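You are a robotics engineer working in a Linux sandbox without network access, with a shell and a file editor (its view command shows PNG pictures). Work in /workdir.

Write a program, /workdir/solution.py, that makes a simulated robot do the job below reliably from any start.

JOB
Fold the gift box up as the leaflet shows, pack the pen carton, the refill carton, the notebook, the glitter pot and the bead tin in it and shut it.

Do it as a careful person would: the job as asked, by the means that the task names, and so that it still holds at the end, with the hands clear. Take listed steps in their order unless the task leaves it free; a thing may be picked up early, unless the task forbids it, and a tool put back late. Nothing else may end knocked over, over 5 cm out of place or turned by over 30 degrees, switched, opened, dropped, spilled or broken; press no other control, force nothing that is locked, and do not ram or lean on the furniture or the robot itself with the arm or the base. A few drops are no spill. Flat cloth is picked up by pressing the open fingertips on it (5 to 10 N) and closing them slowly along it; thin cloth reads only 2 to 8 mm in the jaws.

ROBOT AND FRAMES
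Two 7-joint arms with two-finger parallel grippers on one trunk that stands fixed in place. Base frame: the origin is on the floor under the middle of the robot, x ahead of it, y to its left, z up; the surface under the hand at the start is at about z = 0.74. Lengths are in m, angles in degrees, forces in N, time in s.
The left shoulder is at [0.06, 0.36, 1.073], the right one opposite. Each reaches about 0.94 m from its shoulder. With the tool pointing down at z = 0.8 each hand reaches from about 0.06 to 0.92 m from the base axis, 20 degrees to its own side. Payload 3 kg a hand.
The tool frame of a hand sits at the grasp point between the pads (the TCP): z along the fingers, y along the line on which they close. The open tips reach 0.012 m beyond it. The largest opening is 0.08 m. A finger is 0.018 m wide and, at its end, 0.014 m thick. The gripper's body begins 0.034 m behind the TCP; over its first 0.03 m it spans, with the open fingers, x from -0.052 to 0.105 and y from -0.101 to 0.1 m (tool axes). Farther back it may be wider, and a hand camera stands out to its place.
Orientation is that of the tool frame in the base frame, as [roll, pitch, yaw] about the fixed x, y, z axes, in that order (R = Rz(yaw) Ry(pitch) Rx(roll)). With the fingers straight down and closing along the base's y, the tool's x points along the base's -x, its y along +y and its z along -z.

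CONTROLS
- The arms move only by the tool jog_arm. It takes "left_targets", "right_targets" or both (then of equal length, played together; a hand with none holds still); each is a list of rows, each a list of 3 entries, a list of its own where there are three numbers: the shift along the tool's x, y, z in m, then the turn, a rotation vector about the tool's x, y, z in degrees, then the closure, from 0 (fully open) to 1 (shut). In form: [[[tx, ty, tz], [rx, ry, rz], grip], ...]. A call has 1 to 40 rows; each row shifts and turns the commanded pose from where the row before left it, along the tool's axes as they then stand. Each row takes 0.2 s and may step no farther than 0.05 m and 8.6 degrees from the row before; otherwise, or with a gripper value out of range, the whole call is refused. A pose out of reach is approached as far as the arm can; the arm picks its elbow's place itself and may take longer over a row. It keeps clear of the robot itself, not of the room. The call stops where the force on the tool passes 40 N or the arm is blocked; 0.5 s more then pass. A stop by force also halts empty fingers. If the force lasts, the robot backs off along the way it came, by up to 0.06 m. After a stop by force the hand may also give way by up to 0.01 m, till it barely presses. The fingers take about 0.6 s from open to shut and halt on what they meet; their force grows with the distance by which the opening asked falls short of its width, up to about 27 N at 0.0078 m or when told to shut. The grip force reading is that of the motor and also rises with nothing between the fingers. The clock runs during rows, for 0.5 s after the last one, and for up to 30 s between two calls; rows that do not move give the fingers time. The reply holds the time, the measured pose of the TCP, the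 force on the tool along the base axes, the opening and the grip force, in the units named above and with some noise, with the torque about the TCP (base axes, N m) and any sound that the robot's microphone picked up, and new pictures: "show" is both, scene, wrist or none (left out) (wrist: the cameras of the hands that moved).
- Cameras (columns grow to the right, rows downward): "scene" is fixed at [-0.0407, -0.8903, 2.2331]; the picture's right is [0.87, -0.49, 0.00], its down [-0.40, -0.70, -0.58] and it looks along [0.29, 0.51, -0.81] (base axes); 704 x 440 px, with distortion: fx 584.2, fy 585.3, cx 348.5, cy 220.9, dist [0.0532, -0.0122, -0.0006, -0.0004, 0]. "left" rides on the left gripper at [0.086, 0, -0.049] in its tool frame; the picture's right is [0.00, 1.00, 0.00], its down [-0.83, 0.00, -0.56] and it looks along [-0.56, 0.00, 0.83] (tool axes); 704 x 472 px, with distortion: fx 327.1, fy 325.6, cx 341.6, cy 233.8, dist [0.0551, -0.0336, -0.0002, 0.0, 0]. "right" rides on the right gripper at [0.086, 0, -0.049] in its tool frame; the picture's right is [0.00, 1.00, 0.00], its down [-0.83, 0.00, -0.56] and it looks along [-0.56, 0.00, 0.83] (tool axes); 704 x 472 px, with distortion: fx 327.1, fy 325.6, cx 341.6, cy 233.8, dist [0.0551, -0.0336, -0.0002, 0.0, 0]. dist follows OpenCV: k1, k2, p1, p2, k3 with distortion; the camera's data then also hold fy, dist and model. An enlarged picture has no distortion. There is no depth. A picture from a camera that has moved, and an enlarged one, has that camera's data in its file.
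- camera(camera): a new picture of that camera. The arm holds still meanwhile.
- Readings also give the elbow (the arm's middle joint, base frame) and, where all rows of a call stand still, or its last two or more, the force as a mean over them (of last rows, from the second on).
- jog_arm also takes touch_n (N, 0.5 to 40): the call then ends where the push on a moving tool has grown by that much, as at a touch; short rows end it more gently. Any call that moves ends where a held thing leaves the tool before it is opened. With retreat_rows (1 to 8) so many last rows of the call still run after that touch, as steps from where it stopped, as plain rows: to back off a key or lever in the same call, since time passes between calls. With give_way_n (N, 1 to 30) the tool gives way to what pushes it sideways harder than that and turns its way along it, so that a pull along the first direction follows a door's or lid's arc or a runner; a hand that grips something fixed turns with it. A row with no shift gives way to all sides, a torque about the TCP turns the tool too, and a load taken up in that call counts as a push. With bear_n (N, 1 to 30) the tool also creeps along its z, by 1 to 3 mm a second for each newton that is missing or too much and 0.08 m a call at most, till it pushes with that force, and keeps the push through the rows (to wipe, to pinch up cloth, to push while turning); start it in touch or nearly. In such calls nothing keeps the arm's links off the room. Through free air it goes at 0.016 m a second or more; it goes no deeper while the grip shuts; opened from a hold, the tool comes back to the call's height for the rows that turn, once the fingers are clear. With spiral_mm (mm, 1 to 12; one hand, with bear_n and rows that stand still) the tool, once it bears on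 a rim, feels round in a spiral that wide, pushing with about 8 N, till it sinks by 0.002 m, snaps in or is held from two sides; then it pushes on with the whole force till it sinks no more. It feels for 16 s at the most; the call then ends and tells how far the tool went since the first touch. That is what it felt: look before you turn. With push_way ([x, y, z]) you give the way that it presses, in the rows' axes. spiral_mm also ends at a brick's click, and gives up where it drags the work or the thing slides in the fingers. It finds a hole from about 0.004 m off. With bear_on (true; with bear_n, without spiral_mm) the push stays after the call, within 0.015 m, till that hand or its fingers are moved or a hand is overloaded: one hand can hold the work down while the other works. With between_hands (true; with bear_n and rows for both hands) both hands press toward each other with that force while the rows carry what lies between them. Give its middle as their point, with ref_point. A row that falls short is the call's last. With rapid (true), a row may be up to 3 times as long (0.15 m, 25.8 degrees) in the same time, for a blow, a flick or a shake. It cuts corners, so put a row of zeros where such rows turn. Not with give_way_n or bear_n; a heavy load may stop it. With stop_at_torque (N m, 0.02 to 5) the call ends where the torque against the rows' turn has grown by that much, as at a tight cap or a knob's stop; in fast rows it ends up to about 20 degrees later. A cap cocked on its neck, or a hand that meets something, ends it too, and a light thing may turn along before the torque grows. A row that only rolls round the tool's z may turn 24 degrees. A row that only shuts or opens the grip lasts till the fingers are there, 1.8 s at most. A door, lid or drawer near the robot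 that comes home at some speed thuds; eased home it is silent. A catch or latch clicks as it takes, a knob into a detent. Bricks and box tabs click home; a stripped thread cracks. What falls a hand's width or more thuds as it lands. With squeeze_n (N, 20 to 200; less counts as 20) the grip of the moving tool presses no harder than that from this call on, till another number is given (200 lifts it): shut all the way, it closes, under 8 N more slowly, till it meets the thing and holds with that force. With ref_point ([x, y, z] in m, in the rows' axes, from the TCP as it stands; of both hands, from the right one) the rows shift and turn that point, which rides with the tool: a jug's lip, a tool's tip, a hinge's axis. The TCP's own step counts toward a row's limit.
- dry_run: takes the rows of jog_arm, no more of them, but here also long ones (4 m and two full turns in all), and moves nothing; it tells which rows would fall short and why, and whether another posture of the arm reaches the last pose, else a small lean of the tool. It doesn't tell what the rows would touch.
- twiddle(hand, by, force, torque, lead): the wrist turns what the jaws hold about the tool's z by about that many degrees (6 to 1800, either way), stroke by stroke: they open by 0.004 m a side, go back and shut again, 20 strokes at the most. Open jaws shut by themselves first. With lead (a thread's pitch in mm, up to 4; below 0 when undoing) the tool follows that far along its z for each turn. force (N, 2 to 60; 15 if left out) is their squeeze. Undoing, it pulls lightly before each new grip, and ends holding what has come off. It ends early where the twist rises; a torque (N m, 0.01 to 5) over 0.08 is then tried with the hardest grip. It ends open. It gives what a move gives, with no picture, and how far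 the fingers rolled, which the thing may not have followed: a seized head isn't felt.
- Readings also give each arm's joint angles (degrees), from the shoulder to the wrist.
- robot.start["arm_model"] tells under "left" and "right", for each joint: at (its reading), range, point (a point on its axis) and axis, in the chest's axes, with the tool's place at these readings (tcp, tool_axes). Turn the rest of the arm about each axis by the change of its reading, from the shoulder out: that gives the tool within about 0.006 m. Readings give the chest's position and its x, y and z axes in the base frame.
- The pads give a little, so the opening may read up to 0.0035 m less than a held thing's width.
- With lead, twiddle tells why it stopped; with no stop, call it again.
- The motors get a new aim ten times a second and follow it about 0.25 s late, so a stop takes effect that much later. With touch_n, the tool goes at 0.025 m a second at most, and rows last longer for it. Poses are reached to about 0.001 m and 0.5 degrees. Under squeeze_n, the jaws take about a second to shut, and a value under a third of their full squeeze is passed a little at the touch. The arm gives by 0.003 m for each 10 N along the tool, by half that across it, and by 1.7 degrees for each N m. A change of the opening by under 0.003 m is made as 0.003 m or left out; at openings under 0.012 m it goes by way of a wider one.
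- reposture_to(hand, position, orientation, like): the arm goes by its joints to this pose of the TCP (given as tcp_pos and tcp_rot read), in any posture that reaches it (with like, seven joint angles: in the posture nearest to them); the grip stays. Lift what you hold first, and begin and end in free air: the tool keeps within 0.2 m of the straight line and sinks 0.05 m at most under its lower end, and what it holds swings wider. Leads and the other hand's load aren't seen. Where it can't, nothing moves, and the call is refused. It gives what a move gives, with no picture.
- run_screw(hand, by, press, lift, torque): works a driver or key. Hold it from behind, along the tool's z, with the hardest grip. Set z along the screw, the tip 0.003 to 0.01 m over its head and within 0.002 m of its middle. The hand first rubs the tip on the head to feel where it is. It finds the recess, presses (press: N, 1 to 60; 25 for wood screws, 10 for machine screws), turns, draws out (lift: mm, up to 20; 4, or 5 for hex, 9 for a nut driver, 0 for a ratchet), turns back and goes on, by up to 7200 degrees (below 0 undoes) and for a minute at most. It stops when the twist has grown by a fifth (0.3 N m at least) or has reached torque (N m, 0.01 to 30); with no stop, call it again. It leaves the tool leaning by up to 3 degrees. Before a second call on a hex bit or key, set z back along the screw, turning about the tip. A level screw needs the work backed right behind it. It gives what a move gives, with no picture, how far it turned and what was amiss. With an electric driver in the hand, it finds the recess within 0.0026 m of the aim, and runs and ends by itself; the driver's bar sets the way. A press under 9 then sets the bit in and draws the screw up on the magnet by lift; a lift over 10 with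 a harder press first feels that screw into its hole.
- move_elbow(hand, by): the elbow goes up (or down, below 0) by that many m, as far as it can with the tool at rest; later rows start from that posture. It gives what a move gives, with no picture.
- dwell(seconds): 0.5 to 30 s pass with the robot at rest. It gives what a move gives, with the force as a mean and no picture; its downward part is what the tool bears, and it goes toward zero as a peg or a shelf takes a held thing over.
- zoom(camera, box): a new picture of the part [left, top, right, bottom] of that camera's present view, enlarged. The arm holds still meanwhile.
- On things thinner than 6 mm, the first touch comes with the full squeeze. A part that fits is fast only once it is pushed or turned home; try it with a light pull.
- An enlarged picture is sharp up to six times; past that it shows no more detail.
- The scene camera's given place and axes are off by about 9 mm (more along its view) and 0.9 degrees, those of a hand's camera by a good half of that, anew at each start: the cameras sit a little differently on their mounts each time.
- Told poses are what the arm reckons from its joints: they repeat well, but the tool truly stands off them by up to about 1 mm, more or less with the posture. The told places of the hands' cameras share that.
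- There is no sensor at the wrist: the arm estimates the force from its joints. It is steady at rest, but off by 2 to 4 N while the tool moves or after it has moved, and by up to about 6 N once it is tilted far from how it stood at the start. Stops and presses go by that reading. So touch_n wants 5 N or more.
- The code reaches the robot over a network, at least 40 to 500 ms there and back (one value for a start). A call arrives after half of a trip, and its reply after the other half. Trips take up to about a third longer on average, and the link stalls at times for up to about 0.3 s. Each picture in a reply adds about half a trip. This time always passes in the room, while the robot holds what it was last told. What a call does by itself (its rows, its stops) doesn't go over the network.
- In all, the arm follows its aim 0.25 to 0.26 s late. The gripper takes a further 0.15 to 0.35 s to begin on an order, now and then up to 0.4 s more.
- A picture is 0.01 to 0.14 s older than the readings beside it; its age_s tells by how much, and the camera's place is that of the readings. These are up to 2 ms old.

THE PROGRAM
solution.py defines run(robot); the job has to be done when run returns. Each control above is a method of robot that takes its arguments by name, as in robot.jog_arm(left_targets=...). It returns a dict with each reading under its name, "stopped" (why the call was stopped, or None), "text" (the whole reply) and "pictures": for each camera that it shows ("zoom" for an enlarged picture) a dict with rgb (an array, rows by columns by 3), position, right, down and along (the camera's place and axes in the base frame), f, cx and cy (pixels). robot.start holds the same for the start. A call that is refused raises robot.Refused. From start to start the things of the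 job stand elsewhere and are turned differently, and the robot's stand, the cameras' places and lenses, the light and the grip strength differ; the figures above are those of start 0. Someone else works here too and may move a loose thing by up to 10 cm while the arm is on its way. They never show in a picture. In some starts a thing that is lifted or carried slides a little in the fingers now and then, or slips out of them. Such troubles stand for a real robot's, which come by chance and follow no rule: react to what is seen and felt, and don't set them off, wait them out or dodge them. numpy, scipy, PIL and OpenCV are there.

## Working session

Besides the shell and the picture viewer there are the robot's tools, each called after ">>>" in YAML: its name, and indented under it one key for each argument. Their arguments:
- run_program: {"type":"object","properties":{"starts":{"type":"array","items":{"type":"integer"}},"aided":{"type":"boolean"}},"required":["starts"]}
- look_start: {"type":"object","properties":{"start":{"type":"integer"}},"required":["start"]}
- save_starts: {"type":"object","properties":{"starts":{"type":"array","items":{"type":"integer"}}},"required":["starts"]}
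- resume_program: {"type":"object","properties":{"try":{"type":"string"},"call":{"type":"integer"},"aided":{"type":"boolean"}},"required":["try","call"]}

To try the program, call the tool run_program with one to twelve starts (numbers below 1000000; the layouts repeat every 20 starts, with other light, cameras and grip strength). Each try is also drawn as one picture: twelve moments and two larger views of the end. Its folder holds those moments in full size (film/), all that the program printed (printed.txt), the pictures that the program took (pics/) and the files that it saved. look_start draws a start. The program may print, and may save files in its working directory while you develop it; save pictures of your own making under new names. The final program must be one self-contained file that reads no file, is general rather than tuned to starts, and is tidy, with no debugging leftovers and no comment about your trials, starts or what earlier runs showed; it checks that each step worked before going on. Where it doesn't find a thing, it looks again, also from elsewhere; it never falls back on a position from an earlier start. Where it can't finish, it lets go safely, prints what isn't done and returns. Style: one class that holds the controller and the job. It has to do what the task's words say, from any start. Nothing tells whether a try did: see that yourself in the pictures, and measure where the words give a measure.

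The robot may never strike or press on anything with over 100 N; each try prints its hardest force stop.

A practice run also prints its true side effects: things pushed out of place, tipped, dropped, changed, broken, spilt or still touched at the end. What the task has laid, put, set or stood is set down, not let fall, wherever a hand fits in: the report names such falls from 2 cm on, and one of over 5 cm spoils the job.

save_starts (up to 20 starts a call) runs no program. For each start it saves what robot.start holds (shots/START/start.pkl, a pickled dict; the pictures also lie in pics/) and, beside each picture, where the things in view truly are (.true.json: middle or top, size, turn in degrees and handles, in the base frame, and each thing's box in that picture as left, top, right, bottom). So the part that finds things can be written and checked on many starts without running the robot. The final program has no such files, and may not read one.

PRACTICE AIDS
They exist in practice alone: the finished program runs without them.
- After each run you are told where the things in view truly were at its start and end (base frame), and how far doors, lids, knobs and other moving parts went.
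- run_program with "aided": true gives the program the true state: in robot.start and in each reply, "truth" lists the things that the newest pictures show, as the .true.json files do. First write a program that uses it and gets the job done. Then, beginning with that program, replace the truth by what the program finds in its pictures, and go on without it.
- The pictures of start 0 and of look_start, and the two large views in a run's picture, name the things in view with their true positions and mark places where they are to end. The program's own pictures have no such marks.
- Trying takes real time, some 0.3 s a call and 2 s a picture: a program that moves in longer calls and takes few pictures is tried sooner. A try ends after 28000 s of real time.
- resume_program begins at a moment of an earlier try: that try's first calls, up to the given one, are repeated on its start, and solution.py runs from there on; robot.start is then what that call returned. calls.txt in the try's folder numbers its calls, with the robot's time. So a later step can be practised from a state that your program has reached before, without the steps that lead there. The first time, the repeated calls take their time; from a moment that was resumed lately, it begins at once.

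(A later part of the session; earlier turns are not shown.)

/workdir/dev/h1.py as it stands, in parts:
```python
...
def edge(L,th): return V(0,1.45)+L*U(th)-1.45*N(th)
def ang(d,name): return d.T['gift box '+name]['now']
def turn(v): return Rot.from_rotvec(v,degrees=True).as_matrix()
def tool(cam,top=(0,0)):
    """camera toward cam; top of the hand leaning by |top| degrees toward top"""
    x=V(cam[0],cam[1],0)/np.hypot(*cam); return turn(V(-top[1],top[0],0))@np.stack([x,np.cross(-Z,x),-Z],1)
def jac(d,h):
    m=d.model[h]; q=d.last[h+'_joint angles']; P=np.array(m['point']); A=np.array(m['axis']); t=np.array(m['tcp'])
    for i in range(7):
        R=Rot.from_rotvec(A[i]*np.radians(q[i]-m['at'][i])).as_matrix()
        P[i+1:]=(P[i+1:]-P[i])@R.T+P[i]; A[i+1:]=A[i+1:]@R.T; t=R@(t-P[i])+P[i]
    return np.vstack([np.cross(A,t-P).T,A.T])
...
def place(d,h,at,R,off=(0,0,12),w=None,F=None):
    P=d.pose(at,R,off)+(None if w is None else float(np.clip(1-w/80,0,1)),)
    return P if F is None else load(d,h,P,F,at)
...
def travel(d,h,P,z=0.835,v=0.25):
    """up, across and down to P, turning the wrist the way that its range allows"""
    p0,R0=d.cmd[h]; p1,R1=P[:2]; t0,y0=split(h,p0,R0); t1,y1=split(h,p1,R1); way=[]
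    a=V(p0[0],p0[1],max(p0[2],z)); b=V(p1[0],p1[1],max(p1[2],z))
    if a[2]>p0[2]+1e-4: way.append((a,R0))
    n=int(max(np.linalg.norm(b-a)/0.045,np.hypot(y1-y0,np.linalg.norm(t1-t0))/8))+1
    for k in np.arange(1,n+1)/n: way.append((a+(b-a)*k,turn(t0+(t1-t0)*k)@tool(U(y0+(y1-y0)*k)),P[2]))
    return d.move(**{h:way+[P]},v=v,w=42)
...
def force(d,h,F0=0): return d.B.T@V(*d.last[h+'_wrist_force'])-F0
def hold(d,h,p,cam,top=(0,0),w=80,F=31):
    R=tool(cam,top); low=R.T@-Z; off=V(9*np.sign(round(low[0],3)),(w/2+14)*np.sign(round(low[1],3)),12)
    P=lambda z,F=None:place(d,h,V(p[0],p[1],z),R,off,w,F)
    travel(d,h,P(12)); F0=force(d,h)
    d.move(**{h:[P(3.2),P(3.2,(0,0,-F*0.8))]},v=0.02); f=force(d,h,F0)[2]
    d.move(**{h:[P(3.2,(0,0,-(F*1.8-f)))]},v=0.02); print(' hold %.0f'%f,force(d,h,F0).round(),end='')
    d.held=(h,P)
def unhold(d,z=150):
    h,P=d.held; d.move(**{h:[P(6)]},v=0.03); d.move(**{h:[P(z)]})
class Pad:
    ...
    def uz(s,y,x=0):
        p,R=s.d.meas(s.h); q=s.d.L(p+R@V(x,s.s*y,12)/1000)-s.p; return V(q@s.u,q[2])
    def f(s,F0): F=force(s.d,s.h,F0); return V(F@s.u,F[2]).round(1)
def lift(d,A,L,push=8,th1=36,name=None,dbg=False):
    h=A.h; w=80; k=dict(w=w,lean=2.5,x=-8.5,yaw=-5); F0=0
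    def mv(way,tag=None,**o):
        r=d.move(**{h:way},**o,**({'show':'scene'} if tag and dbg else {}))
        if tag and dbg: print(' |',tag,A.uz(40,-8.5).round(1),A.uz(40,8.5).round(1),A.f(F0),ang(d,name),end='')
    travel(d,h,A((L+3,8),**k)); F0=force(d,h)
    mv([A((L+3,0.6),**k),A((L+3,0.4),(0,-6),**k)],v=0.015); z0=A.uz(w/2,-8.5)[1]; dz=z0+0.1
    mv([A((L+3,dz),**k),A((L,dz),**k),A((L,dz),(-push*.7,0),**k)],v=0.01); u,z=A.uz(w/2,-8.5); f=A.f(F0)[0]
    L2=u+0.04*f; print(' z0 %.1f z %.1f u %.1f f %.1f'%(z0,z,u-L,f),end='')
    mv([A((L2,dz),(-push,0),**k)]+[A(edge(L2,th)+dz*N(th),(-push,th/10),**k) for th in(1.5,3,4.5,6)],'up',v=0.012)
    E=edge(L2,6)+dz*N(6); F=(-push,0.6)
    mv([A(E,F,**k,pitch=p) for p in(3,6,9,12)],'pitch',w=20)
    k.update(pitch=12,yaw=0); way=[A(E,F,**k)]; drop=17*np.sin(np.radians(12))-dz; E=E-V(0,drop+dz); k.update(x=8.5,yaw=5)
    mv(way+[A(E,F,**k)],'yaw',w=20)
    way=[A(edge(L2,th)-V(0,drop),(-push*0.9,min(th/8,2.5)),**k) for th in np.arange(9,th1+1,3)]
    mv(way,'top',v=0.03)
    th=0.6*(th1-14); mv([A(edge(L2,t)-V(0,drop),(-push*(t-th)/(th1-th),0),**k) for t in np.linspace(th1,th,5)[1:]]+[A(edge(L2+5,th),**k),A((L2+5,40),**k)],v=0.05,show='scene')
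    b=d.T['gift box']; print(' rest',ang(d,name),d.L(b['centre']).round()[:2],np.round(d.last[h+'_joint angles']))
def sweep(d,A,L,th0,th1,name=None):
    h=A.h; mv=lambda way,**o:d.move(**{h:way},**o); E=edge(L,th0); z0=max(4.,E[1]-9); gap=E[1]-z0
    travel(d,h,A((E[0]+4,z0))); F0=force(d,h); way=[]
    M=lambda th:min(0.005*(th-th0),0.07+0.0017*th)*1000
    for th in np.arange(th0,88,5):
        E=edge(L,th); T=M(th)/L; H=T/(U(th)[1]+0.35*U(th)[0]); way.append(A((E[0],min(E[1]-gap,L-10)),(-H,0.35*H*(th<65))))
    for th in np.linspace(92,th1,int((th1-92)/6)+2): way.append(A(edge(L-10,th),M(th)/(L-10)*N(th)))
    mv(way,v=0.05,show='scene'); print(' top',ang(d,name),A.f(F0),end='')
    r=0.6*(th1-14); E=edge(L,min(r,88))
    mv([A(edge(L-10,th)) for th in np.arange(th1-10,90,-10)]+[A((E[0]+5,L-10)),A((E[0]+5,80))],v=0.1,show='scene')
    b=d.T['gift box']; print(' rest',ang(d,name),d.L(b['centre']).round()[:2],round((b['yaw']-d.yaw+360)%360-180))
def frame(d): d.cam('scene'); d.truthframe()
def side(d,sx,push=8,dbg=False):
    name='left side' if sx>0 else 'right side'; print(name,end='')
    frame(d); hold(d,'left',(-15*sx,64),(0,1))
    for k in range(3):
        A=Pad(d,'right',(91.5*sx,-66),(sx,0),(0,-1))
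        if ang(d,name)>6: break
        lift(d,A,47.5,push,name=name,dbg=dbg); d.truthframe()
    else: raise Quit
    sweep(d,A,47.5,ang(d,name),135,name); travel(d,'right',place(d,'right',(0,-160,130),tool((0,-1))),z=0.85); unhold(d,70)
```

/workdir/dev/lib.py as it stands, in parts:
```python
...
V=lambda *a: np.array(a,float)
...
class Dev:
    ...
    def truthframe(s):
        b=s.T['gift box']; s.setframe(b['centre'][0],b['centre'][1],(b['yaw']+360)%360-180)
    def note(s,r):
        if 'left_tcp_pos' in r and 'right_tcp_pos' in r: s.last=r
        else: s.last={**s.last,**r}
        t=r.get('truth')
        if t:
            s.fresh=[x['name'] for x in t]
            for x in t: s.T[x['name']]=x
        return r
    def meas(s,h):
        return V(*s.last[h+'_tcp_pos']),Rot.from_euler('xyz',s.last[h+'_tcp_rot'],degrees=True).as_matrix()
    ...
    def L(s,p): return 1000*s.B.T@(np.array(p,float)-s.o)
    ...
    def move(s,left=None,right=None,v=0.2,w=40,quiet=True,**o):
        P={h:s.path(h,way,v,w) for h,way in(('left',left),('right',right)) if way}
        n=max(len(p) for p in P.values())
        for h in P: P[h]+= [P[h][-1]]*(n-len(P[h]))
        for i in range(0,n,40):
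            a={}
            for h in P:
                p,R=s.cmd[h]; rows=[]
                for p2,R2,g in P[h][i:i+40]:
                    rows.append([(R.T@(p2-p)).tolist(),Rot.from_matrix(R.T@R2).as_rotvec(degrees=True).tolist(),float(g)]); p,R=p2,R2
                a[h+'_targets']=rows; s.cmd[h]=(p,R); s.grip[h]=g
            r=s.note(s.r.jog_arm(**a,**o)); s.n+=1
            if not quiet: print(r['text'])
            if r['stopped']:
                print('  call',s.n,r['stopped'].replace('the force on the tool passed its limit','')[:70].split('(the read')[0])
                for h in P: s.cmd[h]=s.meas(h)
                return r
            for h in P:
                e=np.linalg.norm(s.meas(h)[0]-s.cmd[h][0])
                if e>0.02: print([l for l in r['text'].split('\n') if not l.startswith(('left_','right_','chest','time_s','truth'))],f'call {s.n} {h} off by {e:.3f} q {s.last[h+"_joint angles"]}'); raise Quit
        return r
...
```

>>> run_program:
  starts: [8,3]
  aided: true

```text
start 8: the program ran to its end; ended at 10 s after 6 calls; force stops 0; side effects: gift box is still touched; picture: runs/043_start8/film.png
truly, at the start (base frame, m): gift box middle [0.529, -0.111, 0.741], turned 164.0 degrees; pen carton middle [0.477, 0.421, 0.768], turned -24.0 degrees; gift box inside top [0.529, -0.113, 0.743], turned 164.0 degrees; refill carton middle [0.446, 0.372, 0.766], turned -22.0 degrees; notebook middle [0.376, 0.3, 0.766], turned -18.0 degrees; glitter pot middle [0.472, 0.288, 0.767], turned -22.0 degrees; bead tin middle [0.443, 0.219, 0.767], turned -22.0 degrees; order board middle [0.437, 0.324, 0.749], turned -22.0 degrees; gift box front wall middle [0.563, 0.005, 0.741], turned to -0.0 degrees (shut 90.0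, open 0.0); gift box wall top middle [0.571, 0.031, 0.741], turned to -0.0 degrees (shut 90.0, open 0.0); gift box inner wall middle [0.579, 0.057, 0.741], turned to 0.0 degrees (shut 90.0, open 0.0); gift box left front ear middle [0.675, -0.026, 0.741], turned to -0.0 degrees (shut 90.0, open 0.0); gift box right front ear middle [0.453, 0.039, 0.741], turned to -0.0 degrees (shut 90.0, open 0.0); gift box leaflet middle [0.829, -0.057, 0.873], turned -102.0 degrees; gift box left side middle [0.64, -0.144, 0.741], turned to 0.0 degrees (shut 90.0, open 0.0); gift box right side middle [0.418, -0.078, 0.741], turned to 0.0 degrees (shut 90.0, open 0.0)
truly, at the end (base frame, m): gift box middle [0.529, -0.111, 0.741], turned 164.0 degrees; pen carton middle [0.477, 0.421, 0.768], turned -24.0 degrees; gift box inside top [0.529, -0.113, 0.743], turned 164.0 degrees; refill carton middle [0.446, 0.372, 0.766], turned -22.0 degrees; notebook middle [0.376, 0.3, 0.766], turned -18.0 degrees; glitter pot middle [0.472, 0.288, 0.767], turned -22.0 degrees; bead tin middle [0.443, 0.219, 0.767], turned -22.0 degrees; gift box front wall middle [0.563, 0.005, 0.741], turned to 0.0 degrees (shut 90.0, open 0.0); gift box wall top middle [0.571, 0.031, 0.742], turned to -0.0 degrees (shut 90.0, open 0.0); gift box inner wall middle [0.579, 0.057, 0.742], turned to -0.0 degrees (shut 90.0, open 0.0); gift box left front ear middle [0.675, -0.026, 0.741], turned to 0.0 degrees (shut 90.0, open 0.0); gift box left side middle [0.64, -0.144, 0.741], turned to 0.0 degrees (shut 90.0, open 0.0); gift box right front ear middle [0.453, 0.039, 0.741], turned to 0.0 degrees (shut 90.0, open 0.0); gift box lid middle [0.462, -0.338, 0.742], turned to -0.0 degrees (shut 90.0, open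 0.0); gift box right side middle [0.418, -0.078, 0.741], turned to 0.0 degrees (shut 90.0, open 0.0); gift box back wall middle [0.495, -0.227, 0.741], turned to 0.0 degrees (shut 90.0, open 0.0)
truly, parts that move: gift box front wall turns from 90 (shut) to 0 (open) degrees: -0 at the start, -0 to -0 on the way, 0 at the end; gift box wall top turns from 90 (shut) to 0 (open) degrees: -0 at the start, -0 to -0 on the way, -0 at the end; gift box inner wall turns from 90 (shut) to 0 (open) degrees: 0 at the start, 0 to 0 on the way, -0 at the end; gift box left front ear turns from 90 (shut) to 0 (open) degrees: -0 at the start, -0 to -0 on the way, 0 at the end; gift box right front ear turns from 90 (shut) to 0 (open) degrees: -0 at the start, -0 to -0 on the way, 0 at the end; gift box left side turns from 90 (shut) to 0 (open) degrees: 0 at the start, 0 to 0 on the way, 0 at the end; gift box right side turns from 90 (shut) to 0 (open) degrees: 0 at the start, 0 to 0 on the way, 0 at the end; gift box lid turns from 90 (shut) to 0 (open) degrees: 0 at the start, 0 to 0 on the way, -0 at the end
right side["left joints allow a turn about the tool's z of: [170.0, -210.0]"] call 6 left off by 0.021 q [23.5, 47.0, 16.7, 100.9, -21.1, 35.2, -53.5]

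start 3: the program ran to its end; ended at 69 s after 32 calls; force stops 0; side effects: gift box is still touched; picture: runs/043_start3/film.png
truly, at the start (base frame, m): gift box middle [0.533, -0.169, 0.741], turned 174.0 degrees; pen carton middle [0.501, 0.206, 0.768], turned 99.0 degrees; gift box inside top [0.533, -0.171, 0.743], turned 174.0 degrees; refill carton middle [0.559, 0.207, 0.766], turned 102.0 degrees; notebook middle [0.657, 0.188, 0.766], turned 105.0 degrees; glitter pot middle [0.615, 0.275, 0.767], turned 101.0 degrees; bead tin middle [0.688, 0.289, 0.767], turned 101.0 degrees; order board middle [0.604, 0.227, 0.749], turned 101.0 degrees; gift box left side middle [0.648, -0.181, 0.741], turned to 0.0 degrees (shut 90.0, open 0.0); gift box leaflet middle [0.845, -0.171, 0.873], turned -92.0 degrees; gift box left front ear middle [0.66, -0.059, 0.741], turned to -0.0 degrees (shut 90.0, open 0.0); gift box left back ear middle [0.636, -0.3, 0.741], turned to 0.0 degrees (shut 90.0, open 0.0); gift box front wall middle [0.545, -0.049, 0.741], turned to -0.0 degrees (shut 90.0, open 0.0); gift box back wall middle [0.521, -0.29, 0.741], turned to -0.0 degrees (shut 90.0, open 0.0); gift box wall top middle [0.547, -0.022, 0.741], turned to -0.0 degrees (shut 90.0, open 0.0); gift box inner wall middle [0.55, 0.005, 0.741], turned to 0.0 degrees (shut 90.0, open 0.0)
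truly, at the end (base frame, m): gift box middle [0.534, -0.17, 0.741], turned 175.0 degrees; pen carton middle [0.501, 0.206, 0.768], turned 99.0 degrees; gift box inside top [0.534, -0.171, 0.743], turned 175.0 degrees; refill carton middle [0.559, 0.207, 0.766], turned 102.0 degrees; notebook middle [0.657, 0.188, 0.766], turned 105.0 degrees; glitter pot middle [0.615, 0.275, 0.767], turned 101.0 degrees; bead tin middle [0.688, 0.289, 0.767], turned 101.0 degrees; gift box front wall middle [0.544, -0.049, 0.741], turned to 0.0 degrees (shut 90.0, open 0.0); gift box wall top middle [0.547, -0.022, 0.742], turned to -0.0 degrees (shut 90.0, open 0.0); gift box right front ear middle [0.444, -0.039, 0.764], turned to -1.2 degrees (shut 90.0, open 0.0); gift box right side middle [0.434, -0.161, 0.764], turned to 69.7 degrees (shut 90.0, open 0.0); gift box inner wall middle [0.549, 0.005, 0.742], turned to -0.0 degrees (shut 90.0, open 0.0); gift box left front ear middle [0.659, -0.057, 0.742], turned to 0.0 degrees (shut 90.0, open 0.0); gift box back wall middle [0.523, -0.29, 0.741], turned to 0.0 degrees (shut 90.0, open 0.0); gift box left side middle [0.649, -0.179, 0.742], turned to 0.0 degrees (shut 90.0, open 0.0); gift box lid middle [0.514, -0.405, 0.742], turned to -0.0 degrees (shut 90.0, open 0.0)
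truly, parts that move: gift box left side turns from 90 (shut) to 0 (open) degrees: 0 at the start, 0 to 0 on the way, 0 at the end; gift box left front ear turns from 90 (shut) to 0 (open) degrees: -0 at the start, -0 to -0 on the way, 0 at the end; gift box left back ear turns from 90 (shut) to 0 (open) degrees: 0 at the start, 0 to 0 on the way, 0 at the end; gift box front wall turns from 90 (shut) to 0 (open) degrees: -0 at the start, -0 to -0 on the way, 0 at the end; gift box back wall turns from 90 (shut) to 0 (open) degrees: -0 at the start, -0 to 0.1 on the way, 0 at the end; gift box wall top turns from 90 (shut) to 0 (open) degrees: -0 at the start, -0 to -0 on the way, -0 at the end; gift box inner wall turns from 90 (shut) to 0 (open) degrees: 0 at the start, 0 to 0 on the way, -0 at the end; gift box lid turns from 90 (shut) to 0 (open) degrees: 0 at the start, 0 to 0 on the way, -0 at the end
right side hold 25 [ 4. -2. 29.] z0 0.8 z 1.1 u -0.4 f 5.3 | up [46.4  6. ] [47.9  6. ] [ 6.2 -3.1] 5.7 | pitch [43.8  6.9] [45.4  3.4] [-1.2 -1.7] 0.0 | yaw [45.1  6.9] [43.6  3.4] [1.5 1.6] -0.0 | top [37.2 29.7] [35.7 26.2] [-0.7 -2. ] 0.0 rest 0.0 [0. 0.] [-32.  20.  40. 159. -26.   1. -57.]
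 z0 0.8 z 0.8 u 0.2 f 5.3 | up [47.3  5.2] [48.8  5.2] [ 5.9 -2.8] 4.9 | pitch [46.9  5.8] [48.4  2.2] [ 7.3 -1.1] 4.9 | yaw [48.1  5. ] [46.8  1.5] [ 6.3 -2.6] 4.3 | top [40.4 28.9] [38.9 25.3] [ 4.4 -3.4] 33.4 rest 13.7 [ 1. -1.] [-43.  25.  45. 156. -54.   6. -37.]
 top 135.5 [3.9 5.6] rest 69.7 [0. 0.] 0
left side["left joints allow a turn about the tool's z of: [190.0, -200.0]"] call 32 left off by 0.020 q [28.2, 48.2, 17.9, 98.8, -22.5, 36.3, -36.2]
```

```bash
cd /workdir; sed -i 's/if e>0.02:/if e>0.032:/' dev/lib.py; python - <<'EOF'
s=open('dev/h1.py').read()
a=s.index('def lift'); b=s.index('def sweep')
s=s[:a]+'''def lift(d,A,L,push=9,th1=36,name=None,dbg=False):
    h=A.h; w=80; k=dict(w=w,lean=2.1,x=-8.5,yaw=-5); F0=0; PM=16
    def mv(way,tag=None,**o):
        r=d.move(**{h:way},**o,**({'show':'scene'} if tag and dbg else {}))
        if tag and dbg: print(' |',tag,A.uz(40,-8.5).round(1),A.uz(40,8.5)[1].round(1),A.f(F0),ang(d,name),end='')
    travel(d,h,A((L+3,8),**k)); F0=force(d,h)
    mv([A((L+3,0.6),**k),A((L+3,0.4),(0,-5),**k)],v=0.015); z0=A.uz(w/2,-8.5)[1]; dz=z0-0.1
    mv([A((L+3,dz),(0,-1),**k),A((L,dz),(0,-1),**k),A((L,dz),(-push*.7,-2),**k)],v=0.01); u,z=A.uz(w/2,-8.5); f=A.f(F0)[0]
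    L2=u+0.04*f; print(' z0 %.1f z %.1f u %.1f f %.1f'%(z0,z,u-L,f),end='')
    way=[A((L2,dz),(-push,-1),**k)]
    for p in np.arange(2,PM+1,2): rise=17*np.sin(np.radians(p))+0.4; way.append(A((L2-rise**2/2/L,dz+rise),(-push,rise/6),**k,pitch=p))
    mv(way,'pitch',v=0.02,w=12)
    E=V(L2-0.3,dz+rise); F=(-push,0.8); th=np.degrees(rise/L); drop=rise-dz-0.4
    k.update(pitch=PM,yaw=0); way=[A(E,F,**k)]; E=V(E[0],dz+0.4); k.update(x=8.5,yaw=5)
    mv(way+[A(E,F,**k)],'yaw',w=20)
    way=[A(edge(L2,t)-V(0,drop),(-push*0.85,min(t/8,2.5)),**k) for t in np.arange(9,th1+1,3)]
    mv(way,'top',v=0.03)
    th=0.6*(th1-14); mv([A(edge(L2,t)-V(0,drop),(-push*(t-th)/(th1-th),0),**k) for t in np.linspace(th1,th,5)[1:]]+[A(edge(L2+5,th),**k),A((L2+5,40),**k)],v=0.05,show='scene')
    b=d.T['gift box']; print(' rest',ang(d,name),d.L(b['centre']).round()[:2],np.round(d.last[h+'_joint angles']))
'''+s[b:]
s=s.replace("def sweep(d,A,L,th0,th1,name=None):\n","def sweep(d,A0,L,th0,th1,name=None):\n    A=lambda *a,**k:A0(*a,pitch=12,**k); A.h=A0.h; A.f=A0.f\n").replace("z0=max(4.,E[1]-9)","z0=max(5.5,E[1]-9)")
a=s.index('def side')
s=s[:a]+'''def rest(d,h,y=190): travel(d,h,place(d,h,(0,SG[h]*y,110),tool((0,SG[h]),(0,10*SG[h]))))
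def side(d,sx,push=9,dbg=False):
    name='left side' if sx>0 else 'right side'; print(name,end=''); h='right' if sx>0 else 'left'; o=OTHER[h]
    frame(d); hold(d,o,(15*sx,66*SG[o]),(0,SG[o]),(0,19*SG[o]))
    for k in range(3):
        A=Pad(d,h,(91.5*sx,66*SG[h]),(sx,0),(0,SG[h]))
        if ang(d,name)>6: break
        lift(d,A,47.5,push,name=name,dbg=dbg); d.truthframe()
    else: raise Quit
    sweep(d,A,47.5,ang(d,name),135,name); rest(d,h); unhold(d,70); rest(d,o)
'''
open('dev/h1.py','w').write(s)
EOF
cat dev/h1.py - <<'EOF' | sh dev/mk.sh
def main(robot):
    d=Dev(robot); frame(d); rest(d,'right')
    for sx in(-1,1): side(d,sx,dbg=True)
EOF
```

```text
(no output)
```

>>> run_program:
  starts: [8,4,14]
  aided: true

```text
start 8: the program ran to its end; ended at 89 s after 45 calls; force stops 1, the hardest at 41 N; side effects: none; picture: runs/044_start8/film.png
truly, at the start (base frame, m): gift box middle [0.529, -0.111, 0.741], turned 164.0 degrees; pen carton middle [0.477, 0.421, 0.768], turned -24.0 degrees; gift box inside top [0.529, -0.113, 0.743], turned 164.0 degrees; refill carton middle [0.446, 0.372, 0.766], turned -22.0 degrees; notebook middle [0.376, 0.3, 0.766], turned -18.0 degrees; glitter pot middle [0.472, 0.288, 0.767], turned -22.0 degrees; bead tin middle [0.443, 0.219, 0.767], turned -22.0 degrees; order board middle [0.437, 0.324, 0.749], turned -22.0 degrees; gift box front wall middle [0.563, 0.005, 0.741], turned to -0.0 degrees (shut 90.0, open 0.0); gift box wall top middle [0.571, 0.031, 0.741], turned to -0.0 degrees (shut 90.0, open 0.0); gift box inner wall middle [0.579, 0.057, 0.741], turned to 0.0 degrees (shut 90.0, open 0.0); gift box left front ear middle [0.675, -0.026, 0.741], turned to -0.0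 degrees (shut 90.0, open 0.0); gift box right front ear middle [0.453, 0.039, 0.741], turned to -0.0 degrees (shut 90.0, open 0.0); gift box leaflet middle [0.829, -0.057, 0.873], turned -102.0 degrees; gift box left side middle [0.64, -0.144, 0.741], turned to 0.0 degrees (shut 90.0, open 0.0); gift box right side middle [0.418, -0.078, 0.741], turned to 0.0 degrees (shut 90.0, open 0.0)
truly, at the end (base frame, m): gift box middle [0.527, -0.111, 0.742], turned 147.0 degrees; pen carton middle [0.477, 0.421, 0.768], turned -24.0 degrees; gift box inside top [0.526, -0.112, 0.743], turned 147.0 degrees; refill carton middle [0.446, 0.372, 0.766], turned -22.0 degrees; notebook middle [0.376, 0.3, 0.766], turned -18.0 degrees; glitter pot middle [0.472, 0.288, 0.767], turned -22.0 degrees; bead tin middle [0.443, 0.219, 0.767], turned -22.0 degrees; gift box lid middle [0.397, -0.308, 0.741], turned to 0.0 degrees (shut 90.0, open 0.0); gift box inner wall middle [0.624, 0.035, 0.742], turned to 0.0 degrees (shut 90.0, open 0.0); gift box left back ear middle [0.553, -0.272, 0.756], turned to 0.1 degrees (shut 90.0, open 0.0); gift box wall top middle [0.609, 0.013, 0.742], turned to 0.0 degrees (shut 90.0, open 0.0); gift box left lid wing middle [0.484, -0.369, 0.742], turned to 0.0 degrees (shut 90.0, open 0.0); gift box back wall middle [0.461, -0.212, 0.742], turned to -0.0 degrees (shut 90.0, open 0.0); gift box front wall middle [0.594, -0.01, 0.742], turned to 0.4 degrees (shut 90.0, open 0.0); gift box right front ear middle [0.504, 0.051, 0.759], turned to -0.0 degrees (shut 90.0, open 0.0); gift box left front ear middle [0.687, -0.069, 0.756], turned to 0.0 degrees (shut 90.0, open 0.0)
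truly, parts that move: gift box front wall turns from 90 (shut) to 0 (open) degrees: -0 at the start, -0 to 0.4 on the way, 0.4 at the end; gift box wall top turns from 90 (shut) to 0 (open) degrees: -0 at the start, -0 to -0 on the way, 0 at the end; gift box inner wall turns from 90 (shut) to 0 (open) degrees: 0 at the start, 0 to 0 on the way, 0 at the end; gift box left front ear turns from 90 (shut) to 0 (open) degrees: -0 at the start, -0 to -0 on the way, 0 at the end; gift box right front ear turns from 90 (shut) to 0 (open) degrees: -0 at the start, -0 to -0 on the way, -0 at the end; gift box left side turns from 90 (shut) to 0 (open) degrees: 0 at the start, 0 to 58.8 on the way, 38.3 at the end; gift box right side turns from 90 (shut) to 0 (open) degrees: 0 at the start, 0 to 90.4 on the way, 46.9 at the end; gift box lid turns from 90 (shut) to 0 (open) degrees: 0 at the start, -0.1 to 0 on the way, 0 at the end
right side hold 25 [ 5.  0. 33.] z0 0.9 z 1.1 u -0.6 f 3.6 | pitch [46.4  5.5] 0.9 [ 5.  -1.2] 4.8 | yaw [47.5  6.2] 1.6 [4.3 0.4] 0.8 | top [36.6 30.1] 25.4 [-0.1 -0.9] 0.6 rest 0.6 [0. 0.] [  0.  35.  37. 132. -20.  14. -60.]
 z0 0.8 z 1.0 u -0.1 f 3.9 | pitch [46.1  5.7] 1.0 [ 8.2 -1.4] 6.1 | yaw [47.4  5.8] 1.2 [ 6.7 -0.9] 2.8 | top [40.2 29.2] 24.5 [ 5.5 -2.6] 32.2 rest 12.6 [ 1. -1.] [ -5.  38.  41. 131. -29.  17. -55.]
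 top 90.4 [17.3 10.9] rest 86.0 [14. -9.] -8
left side hold 27 [-1. -1. 31.] z0 0.9 z 0.6 u -0.3 f 7.2 | pitch [46.3  5.7] 1.0 [ 7.2 -1.5] 4.8 | yaw [47.3  5.7] 1.1 [ 6.9 -1.2] 3.3 | top [40.  28.2] 23.5 [ 6.3 -3.3] 31.6 rest 12.3 [-2.  0.] [  3.  30.  10. 127.  30.  17. -76.]
  call 40 stopped in row 21 (left hand):  at 41 N 
 top 58.8 [ 1.9 -0.2] rest 38.4 [-18.   3.] -7

start 4: the program ran to its end; ended at 81 s after 38 calls; force stops 1, the hardest at 40 N; side effects: none; picture: runs/044_start4/film.png
truly, at the start (base frame, m): gift box middle [0.477, -0.219, 0.741], turned -160.0 degrees; pen carton middle [0.563, 0.202, 0.768], turned -63.0 degrees; gift box inside top [0.477, -0.22, 0.743], turned -160.0 degrees; refill carton middle [0.509, 0.184, 0.766], turned -61.0 degrees; notebook middle [0.409, 0.172, 0.766], turned -57.0 degrees; glitter pot middle [0.476, 0.103, 0.767], turned -61.0 degrees; bead tin middle [0.41, 0.066, 0.767], turned -61.0 degrees; order board middle [0.471, 0.152, 0.749], turned -61.0 degrees; gift box left side middle [0.585, -0.179, 0.741], turned to 0.0 degrees (shut 90.0, open 0.0); gift box leaflet middle [0.813, -0.054, 0.873], turned -103.0 degrees; gift box left back ear middle [0.627, -0.291, 0.741], turned to 0.0 degrees (shut 90.0, open 0.0); gift box left front ear middle [0.543, -0.064, 0.741], turned to -0.0 degrees (shut 90.0, open 0.0); gift box back wall middle [0.519, -0.332, 0.741], turned to -0.0 degrees (shut 90.0, open 0.0); gift box front wall middle [0.435, -0.105, 0.741], turned to -0.0 degrees (shut 90.0, open 0.0); gift box wall top middle [0.425, -0.08, 0.741], turned to -0.0 degrees (shut 90.0, open 0.0); gift box inner wall middle [0.416, -0.054, 0.741], turned to 0.0 degrees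 (shut 90.0, open 0.0)
truly, at the end (base frame, m): gift box middle [0.486, -0.217, 0.741], turned -172.0 degrees; pen carton middle [0.563, 0.202, 0.768], turned -63.0 degrees; gift box inside top [0.486, -0.218, 0.743], turned -172.0 degrees; refill carton middle [0.509, 0.184, 0.766], turned -61.0 degrees; notebook middle [0.409, 0.172, 0.766], turned -57.0 degrees; glitter pot middle [0.476, 0.103, 0.767], turned -61.0 degrees; bead tin middle [0.41, 0.066, 0.767], turned -61.0 degrees; gift box lid middle [0.517, -0.451, 0.741], turned to 0.0 degrees (shut 90.0, open 0.0); gift box inner wall middle [0.463, -0.043, 0.742], turned to -0.0 degrees (shut 90.0, open 0.0); gift box wall top middle [0.466, -0.07, 0.742], turned to -0.0 degrees (shut 90.0, open 0.0); gift box back wall middle [0.501, -0.336, 0.741], turned to -0.0 degrees (shut 90.0, open 0.0); gift box front wall middle [0.47, -0.097, 0.742], turned to 0.2 degrees (shut 90.0, open 0.0); gift box left lid wing middle [0.622, -0.44, 0.742], turned to 0.0 degrees (shut 90.0, open 0.0); gift box left back ear middle [0.613, -0.321, 0.754], turned to 0.1 degrees (shut 90.0, open 0.0); gift box right front ear middle [0.363, -0.109, 0.759], turned to -0.0 degrees (shut 90.0, open 0.0); gift box left front ear middle [0.581, -0.08, 0.754], turned to 0.0 degrees (shut 90.0, open 0.0)
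truly, parts that move: gift box left side turns from 90 (shut) to 0 (open) degrees: 0 at the start, 0 to 32.3 on the way, 30.2 at the end; gift box left back ear turns from 90 (shut) to 0 (open) degrees: 0 at the start, 0 to 0.1 on the way, 0.1 at the end; gift box left front ear turns from 90 (shut) to 0 (open) degrees: -0 at the start, -0 to -0 on the way, 0 at the end; gift box back wall turns from 90 (shut) to 0 (open) degrees: -0 at the start, -0.1 to 0.5 on the way, -0 at the end; gift box front wall turns from 90 (shut) to 0 (open) degrees: -0 at the start, -0 to 0.2 on the way, 0.2 at the end; gift box wall top turns from 90 (shut) to 0 (open) degrees: -0 at the start, -0 to -0 on the way, -0 at the end; gift box inner wall turns from 90 (shut) to 0 (open) degrees: 0 at the start, 0 to 0 on the way, -0 at the end; gift box lid turns from 90 (shut) to 0 (open) degrees: 0 at the start, -0.5 to 0 on the way, 0 at the end
right side hold 22 [ 5. -0. 30.] z0 0.7 z 0.7 u 0.6 f 8.0 | pitch [47.   5.3] 0.6 [ 7.2 -3.3] 5.4 | yaw [48.   5.1] 0.4 [ 8.4 -0.5] 3.3 | top [40.5 28.8] 24.2 [ 7.5 -0.8] 33.1 rest 13.6 [1. 1.] [ 40.  38.  18. 118. -36.  12.  13.]
 top 90.4 [18.4 11. ] rest 87.8 [13. -8.] -8
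left side hold 23 [ 1.  0. 32.] z0 0.7 z 0.5 u -0.1 f 7.5 | pitch [46.1  5.4] 0.7 [7.3 2.2] 5.3 | yaw [47.3  5.4] 0.7 [4.8 1.4] 3.4 | top [39.6 28.1] 23.5 [10.  -1.2] 32.3 rest 12.9 [-2.  0.] [  -8.   32.   15.  121.   16.   32. -105.]
  call 33 stopped in row 15 (left hand):  at 40 N 
 top 30.9 [-1.6 -1.8] rest 30.2 [-10.   4.] -3

start 14: the program ran to its end; ended at 54 s after 27 calls; force stops 0; side effects: gift box is still touched; picture: runs/044_start14/film.png
truly, at the start (base frame, m): gift box middle [0.666, -0.146, 0.741], turned 171.0 degrees; pen carton middle [0.605, 0.249, 0.768], turned 88.0 degrees; gift box inside top [0.666, -0.147, 0.743], turned 171.0 degrees; refill carton middle [0.662, 0.239, 0.766], turned 91.0 degrees; notebook middle [0.755, 0.201, 0.766], turned 94.0 degrees; glitter pot middle [0.73, 0.294, 0.767], turned 90.0 degrees; bead tin middle [0.805, 0.295, 0.767], turned 90.0 degrees; gift box right side middle [0.552, -0.127, 0.741], turned to 0.0 degrees (shut 90.0, open 0.0); gift box right back ear middle [0.533, -0.246, 0.741], turned to 0.0 degrees (shut 90.0, open 0.0); gift box back wall middle [0.647, -0.265, 0.741], turned to -0.0 degrees (shut 90.0, open 0.0); order board middle [0.71, 0.249, 0.749], turned 90.0 degrees; gift box right front ear middle [0.572, -0.006, 0.741], turned to -0.0 degrees (shut 90.0, open 0.0); gift box front wall middle [0.686, -0.027, 0.741], turned to -0.0 degrees (shut 90.0, open 0.0); gift box left side middle [0.78, -0.165, 0.741], turned to 0.0 degrees (shut 90.0, open 0.0); gift box right lid wing middle [0.523, -0.365, 0.741], turned to 0.0 degrees (shut 90.0, open 0.0); gift box left back ear middle [0.761, -0.283, 0.741], turned to 0.0 degrees (shut 90.0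, open 0.0)
truly, at the end (base frame, m): gift box middle [0.668, -0.146, 0.741], turned 170.0 degrees; pen carton middle [0.605, 0.249, 0.768], turned 88.0 degrees; gift box inside top [0.668, -0.148, 0.743], turned 170.0 degrees; refill carton middle [0.662, 0.239, 0.766], turned 91.0 degrees; notebook middle [0.755, 0.201, 0.766], turned 94.0 degrees; glitter pot middle [0.73, 0.294, 0.767], turned 90.0 degrees; bead tin middle [0.805, 0.295, 0.767], turned 90.0 degrees; gift box back wall middle [0.647, -0.265, 0.741], turned to 0.2 degrees (shut 90.0, open 0.0); gift box right front ear middle [0.577, -0.006, 0.747], turned to -0.0 degrees (shut 90.0, open 0.0); gift box right side middle [0.555, -0.126, 0.747], turned to 12.9 degrees (shut 90.0, open 0.0); gift box right back ear middle [0.534, -0.244, 0.747], turned to 0.1 degrees (shut 90.0, open 0.0); gift box front wall middle [0.69, -0.027, 0.742], turned to -0.0 degrees (shut 90.0, open 0.0); gift box wall top middle [0.694, -0.001, 0.742], turned to -0.0 degrees (shut 90.0, open 0.0); gift box left back ear middle [0.761, -0.285, 0.742], turned to 0.1 degrees (shut 90.0, open 0.0); gift box left side middle [0.782, -0.167, 0.742], turned to 0.1 degrees (shut 90.0, open 0.0); gift box inner wall middle [0.699, 0.026, 0.742], turned to -0.0 degrees (shut 90.0, open 0.0)
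truly, parts that move: gift box right side turns from 90 (shut) to 0 (open) degrees: 0 at the start, 0 to 32.6 on the way, 12.9 at the end; gift box right back ear turns from 90 (shut) to 0 (open) degrees: 0 at the start, 0 to 0.1 on the way, 0.1 at the end; gift box back wall turns from 90 (shut) to 0 (open) degrees: -0 at the start, -0 to 0.2 on the way, 0.2 at the end; gift box right front ear turns from 90 (shut) to 0 (open) degrees: -0 at the start, -0 to -0 on the way, -0 at the end; gift box front wall turns from 90 (shut) to 0 (open) degrees: -0 at the start, -0 to -0 on the way, -0 at the end; gift box left side turns from 90 (shut) to 0 (open) degrees: 0 at the start, 0 to 0.1 on the way, 0.1 at the end; gift box right lid wing turns from 90 (shut) to 0 (open) degrees: 0 at the start, 0 to 0 on the way, 0 at the end; gift box left back ear turns from 90 (shut) to 0 (open) degrees: 0 at the start, 0 to 0.1 on the way, 0.1 at the end
right side hold 25 [ 2. -1. 30.] z0 0.7 z 1.0 u -0.4 f 4.6 | pitch [45.8  7.2] 2.6 [ 4.  -0.2] 1.6 | yaw [44.   8.2] 3.5 [-1.  -0.2] 0.1 | top [37.2 31.6] 26.8 [-0.6 -0.7] 0.1 rest 0.1 [1. 0.] [  7.  47.  32. 106. -17.  27. -60.]
 z0 1.0 z 0.9 u 1.2 f 6.9 | pitch [47.8  6.9] 2.3 [7.7 2.5] 1.8 | yaw [49.2  7.1] 2.4 [7.4 1.7] 1.4 | top [37.7 32.5] 27.7 [0.8 1.5] 0.9 rest 0.9 [0. 0.] [  4.  48.  34. 105. -21.  28. -59.]
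 z0 0.8 z 1.0 u 0.3 f 8.2 | pitch [47.4  5.5] 0.8 [ 9.4 -1.1] 6.5 | yaw [48.2  5.7] 1.0 [ 7.1 -1.2] 6.4 | top [40.5 28.9] 24.1 [ 9.6 -2.3] 32.6 rest 12.9 [1. 0.] [  3.  49.  36. 105. -24.  29. -57.]
```

```bash
cd /workdir; cat dev/h1.py - <<'EOF' | sh dev/mk.sh
import re
def probe(d,h,pts,R):
    p,R0=d.meas(h); rows=[]
    for q in pts:
        rows.append([(R0.T@(q-p)).tolist(),Rot.from_matrix(R0.T@R).as_rotvec(degrees=True).tolist(),0]); p,R0=q,R
    t=d.r.dry_run(**{h+'_targets':rows})['text']; m=re.search(r'row (\d+): ([^;]*); short by ([\d.]+)',t)
    return (int(m[1]),m[2][-12:],float(m[3])) if m else None
def main(robot):
    d=Dev(robot)
    for far in('right','left'):
        near=OTHER[far]; s=SG[near]
        travel(d,near,(V(0.45,0.3*s,0.9),tool((0,s)),None),z=0.95); 
        c=V(0.62,-0.36*s,0.83); travel(d,far,(c,tool((0,-s)),None),z=0.95); print(far,d.last[far+'_joint angles'])
        travel(d,near,(V(0.45,0.0,0.83),tool((0,s)),None),z=0.9)
        for dx in(0.05,0,-0.06,-0.115,-0.16,-0.22):
            pts=[V(c[0]+dx,c[1]+s*y,0.83) for y in np.arange(0.30,0.0,-0.01)]
            r=probe(d,near,pts,tool((0,s))); print(dx,r and (round(0.30-0.01*(r[0]-1)+r[2],3),r[1]),end=' ')
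        print()
EOF
```

```text
(no output)
```

>>> run_program:
  starts: [10]

```text
start 10: the program ran to its end; ended at 26 s after 18 calls; force stops 0; side effects: none; picture: runs/045_start10/film.png
truly, at the start (base frame, m): gift box middle [0.576, -0.201, 0.741], turned 178.0 degrees; pen carton middle [0.607, 0.142, 0.768], turned -171.0 degrees; gift box inside top [0.576, -0.203, 0.743], turned 178.0 degrees; refill carton middle [0.606, 0.2, 0.766], turned -168.0 degrees; notebook middle [0.625, 0.298, 0.766], turned -165.0 degrees; glitter pot middle [0.539, 0.256, 0.767], turned -169.0 degrees; bead tin middle [0.524, 0.329, 0.767], turned -169.0 degrees; gift box left side middle [0.692, -0.205, 0.741], turned to 0.0 degrees (shut 90.0, open 0.0); gift box left front ear middle [0.696, -0.083, 0.741], turned to -0.0 degrees (shut 90.0, open 0.0); gift box front wall middle [0.581, -0.08, 0.741], turned to -0.0 degrees (shut 90.0, open 0.0); gift box wall top middle [0.582, -0.053, 0.741], turned to -0.0 degrees (shut 90.0, open 0.0); gift box inner wall middle [0.582, -0.026, 0.741], turned to 0.0 degrees (shut 90.0, open 0.0); gift box leaflet middle [0.902, -0.201, 0.873], turned -90.0 degrees; gift box left back ear middle [0.688, -0.325, 0.741], turned to 0.0 degrees (shut 90.0, open 0.0); gift box back wall middle [0.572, -0.322, 0.741], turned to -0.0 degrees (shut 90.0, open 0.0); order board middle [0.587, 0.245, 0.749], turned -169.0 degrees
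truly, at the end (base frame, m): gift box middle [0.576, -0.201, 0.741], turned 178.0 degrees; pen carton middle [0.607, 0.142, 0.768], turned -171.0 degrees; gift box inside top [0.576, -0.203, 0.743], turned 178.0 degrees; refill carton middle [0.606, 0.2, 0.766], turned -168.0 degrees; notebook middle [0.625, 0.298, 0.766], turned -165.0 degrees; glitter pot middle [0.539, 0.256, 0.767], turned -169.0 degrees; bead tin middle [0.524, 0.329, 0.767], turned -169.0 degrees; gift box right front ear middle [0.465, -0.075, 0.741], turned to -0.0 degrees (shut 90.0, open 0.0); order board middle [0.587, 0.245, 0.749], turned -169.0 degrees; gift box inner wall middle [0.582, -0.026, 0.741], turned to 0.0 degrees (shut 90.0, open 0.0); gift box wall top middle [0.582, -0.053, 0.741], turned to -0.0 degrees (shut 90.0, open 0.0); gift box front wall middle [0.581, -0.08, 0.741], turned to -0.0 degrees (shut 90.0, open 0.0); gift box right side middle [0.461, -0.197, 0.741], turned to 0.0 degrees (shut 90.0, open 0.0); gift box left front ear middle [0.696, -0.083, 0.741], turned to -0.0 degrees (shut 90.0, open 0.0); gift box left side middle [0.692, -0.205, 0.741], turned to 0.0 degrees (shut 90.0, open 0.0); gift box right back ear middle [0.457, -0.317, 0.741], turned to 0.0 degrees (shut 90.0, open 0.0)
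truly, parts that move: gift box left side turns from 90 (shut) to 0 (open) degrees: 0 at the start, 0 to 0 on the way, 0 at the end; gift box left front ear turns from 90 (shut) to 0 (open) degrees: -0 at the start, -0 to -0 on the way, -0 at the end; gift box front wall turns from 90 (shut) to 0 (open) degrees: -0 at the start, -0 to -0 on the way, -0 at the end; gift box wall top turns from 90 (shut) to 0 (open) degrees: -0 at the start, -0 to -0 on the way, -0 at the end; gift box inner wall turns from 90 (shut) to 0 (open) degrees: 0 at the start, 0 to 0 on the way, 0 at the end; gift box left back ear turns from 90 (shut) to 0 (open) degrees: 0 at the start, 0 to 0 on the way, 0 at the end; gift box back wall turns from 90 (shut) to 0 (open) degrees: -0 at the start, -0 to -0 on the way, -0 at the end; gift box lid turns from 90 (shut) to 0 (open) degrees: 0 at the start, 0 to 0 on the way, 0 at the end
right [-5.9, 24.7, 5.7, 124.9, -4.7, 30.6, -86.7]
0.05 (0.191, 'is stretched') 0 (0.15, 'he other arm') -0.06 (0.168, 'he other arm') -0.115 (0.168, 'he other arm') -0.16 (0.149, 'he other arm') -0.22 None 
left [5.0, 24.7, -4.8, 124.8, 3.6, 30.8, -92.6]
0.05 (0.191, 'is stretched') 0 (0.15, 'he other arm') -0.06 (0.179, 'he other arm') -0.115 (0.176, 'he other arm') -0.16 (0.158, 'he other arm') -0.22 None
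```

```bash
cd /workdir; cat >> dev/h1.py <<'EOF'
def elbow(d,h,q3=35):
    q=np.array(d.last[h+'_joint angles'],float)
    if abs(q[2]-q3)<10: return
    while abs(q[2]-q3)>1.5:
        keep=d.last[h+'_joint angles']; d.last[h+'_joint angles']=q; n=np.linalg.svd(jac(d,h))[2][-1]; d.last[h+'_joint angles']=keep
        q=q+n*np.sign(n[2]*(q3-q[2]))*2
    p,R=d.cmd[h]; d.n+=1
    d.note(d.r.reposture_to(hand=h,position=p.tolist(),orientation=Rot.from_matrix(R).as_euler('xyz',degrees=True).tolist(),like=q.tolist()))
    print('elbow',h,q.round(),np.round(d.last[h+'_joint angles']),d.last[h+'_elbow'])
def lift2(d,h,p,u,t,L,push=10,th1=36,name=None,dbg=False,w=60,tilt=0):
    """t: direction from finger 1 to finger 2"""
    p=V(*p,0); u=V(*u,0); t=V(*t,0); R0=tool(-u[:2],u[:2]*tilt); s=np.sign(R0[:,1]@t); F0=0
    def A(uz,F=None,k=1,roll=0,yaw=0):
        y=(-1 if k==1 else 1)*(w/2+7); at=p+u*uz[0]+Z*uz[1]+t*y
        return place(d,h,at,turn(np.cross(u,t)*yaw)@turn(np.cross(Z,t)*roll)@R0,(9,s*y,12),w,None if F is None else u*F[0]+Z*F[1])
    def uz(k):
        q,R=d.meas(h); q=d.L(q+R@V(9,s*(-1 if k==1 else 1)*(w/2+7),12)/1000)-p; return V(q@u,q[2])
    def f(): F=force(d,h,F0); return V(F@u,F[2]).round(1)
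    def mv(way,tag=None,**o):
        r=d.move(**{h:way},**o,**({'show':'scene'} if tag and dbg else {}))
        if tag and dbg: print(' |',tag,uz(1).round(1),uz(2).round(1),f(),ang(d,name),end='')
    k=dict(yaw=-2.5)
    travel(d,h,A((L+3,8),**k)); F0=force(d,h)
    mv([A((L+3,0.4),**k),A((L+3,0.3),(0,-5),**k)],v=0.015); z0=uz(1)[1]; dz=z0-0.1
    mv([A((L+3,dz),(0,-1),**k),A((L,dz),(0,-1),**k),A((L,dz),(-push*.7,-2),**k)],v=0.01); e,z=uz(1)
    L2=e+0.04*f()[0]; print(' z0 %.1f z %.1f u %.1f'%(z0,z,e-L),f(),end='')
    way=[A((L2,dz),(-push,-1),**k)]
    for r in(1,2,3,4): rise=(w+14)*np.sin(np.radians(r))+0.5; way.append(A((L2-rise**2/2/L,dz+rise),(-push,rise/5),**k,roll=r))
    mv(way,'roll',v=0.012)
    E=V(L2-0.3,dz+rise); drop=rise-dz-0.5
    mv([A(E,(-push,1),roll=4,yaw=-1),A(E,(-push,1),roll=4),A((E[0],dz+0.5),(-push*.8,1),2,4,1),A((E[0],dz+0.5),(-push*.7,1),2,4,2)],'yaw')
    k=dict(k=2,roll=4,yaw=2)
    mv([A(edge(L2,a)-V(0,drop),(-7,min(a/8,2.5)),**k) for a in np.arange(9,th1+1,3)],'top',v=0.03)
    th=0.6*(th1-14); mv([A(edge(L2,a)-V(0,drop),(-7*(a-th)/(th1-th),0),**k) for a in np.linspace(th1,th,5)[1:]]+[A(edge(L2+5,th),**k),A((L2+5,40),**k)],v=0.05,show='scene')
    b=d.T['gift box']; print(' rest',ang(d,name),d.L(b['centre']).round()[:2],np.round(d.last[h+'_joint angles']))
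def side(d,sx,push=10,dbg=False):
    name='left side' if sx>0 else 'right side'; print(name,end=''); h='right' if sx>0 else 'left'; o=OTHER[h]
    frame(d); hold(d,o,(-15*sx,66*SG[o]),(0,SG[o]))
    for k in range(3):
        if ang(d,name)>6: break
        lift2(d,h,(91.5*sx,46*SG[h]),(sx,0),(0,SG[h]),47.5,push,name=name,dbg=dbg,tilt=-4*k); d.truthframe()
    else: raise Quit
    travel(d,h,place(d,h,(150*sx,130*SG[h],110),tool((-sx,0))))
    travel(d,h,place(d,h,(100*sx,130*SG[h],110),tool((0,SG[h]))))
    sweep(d,Pad(d,h,(91.5*sx,66*SG[h]),(sx,0),(0,SG[h])),47.5,ang(d,name),135,name); rest(d,h); unhold(d,70); rest(d,o)
EOF
cat dev/h1.py - <<'EOF' | sh dev/mk.sh
def main(robot):
    d=Dev(robot); frame(d); rest(d,'right'); rest(d,'left'); elbow(d,'right'); elbow(d,'left')
    for sx in(-1,1): side(d,sx,dbg=True)
EOF
```

```text
(no output)
```

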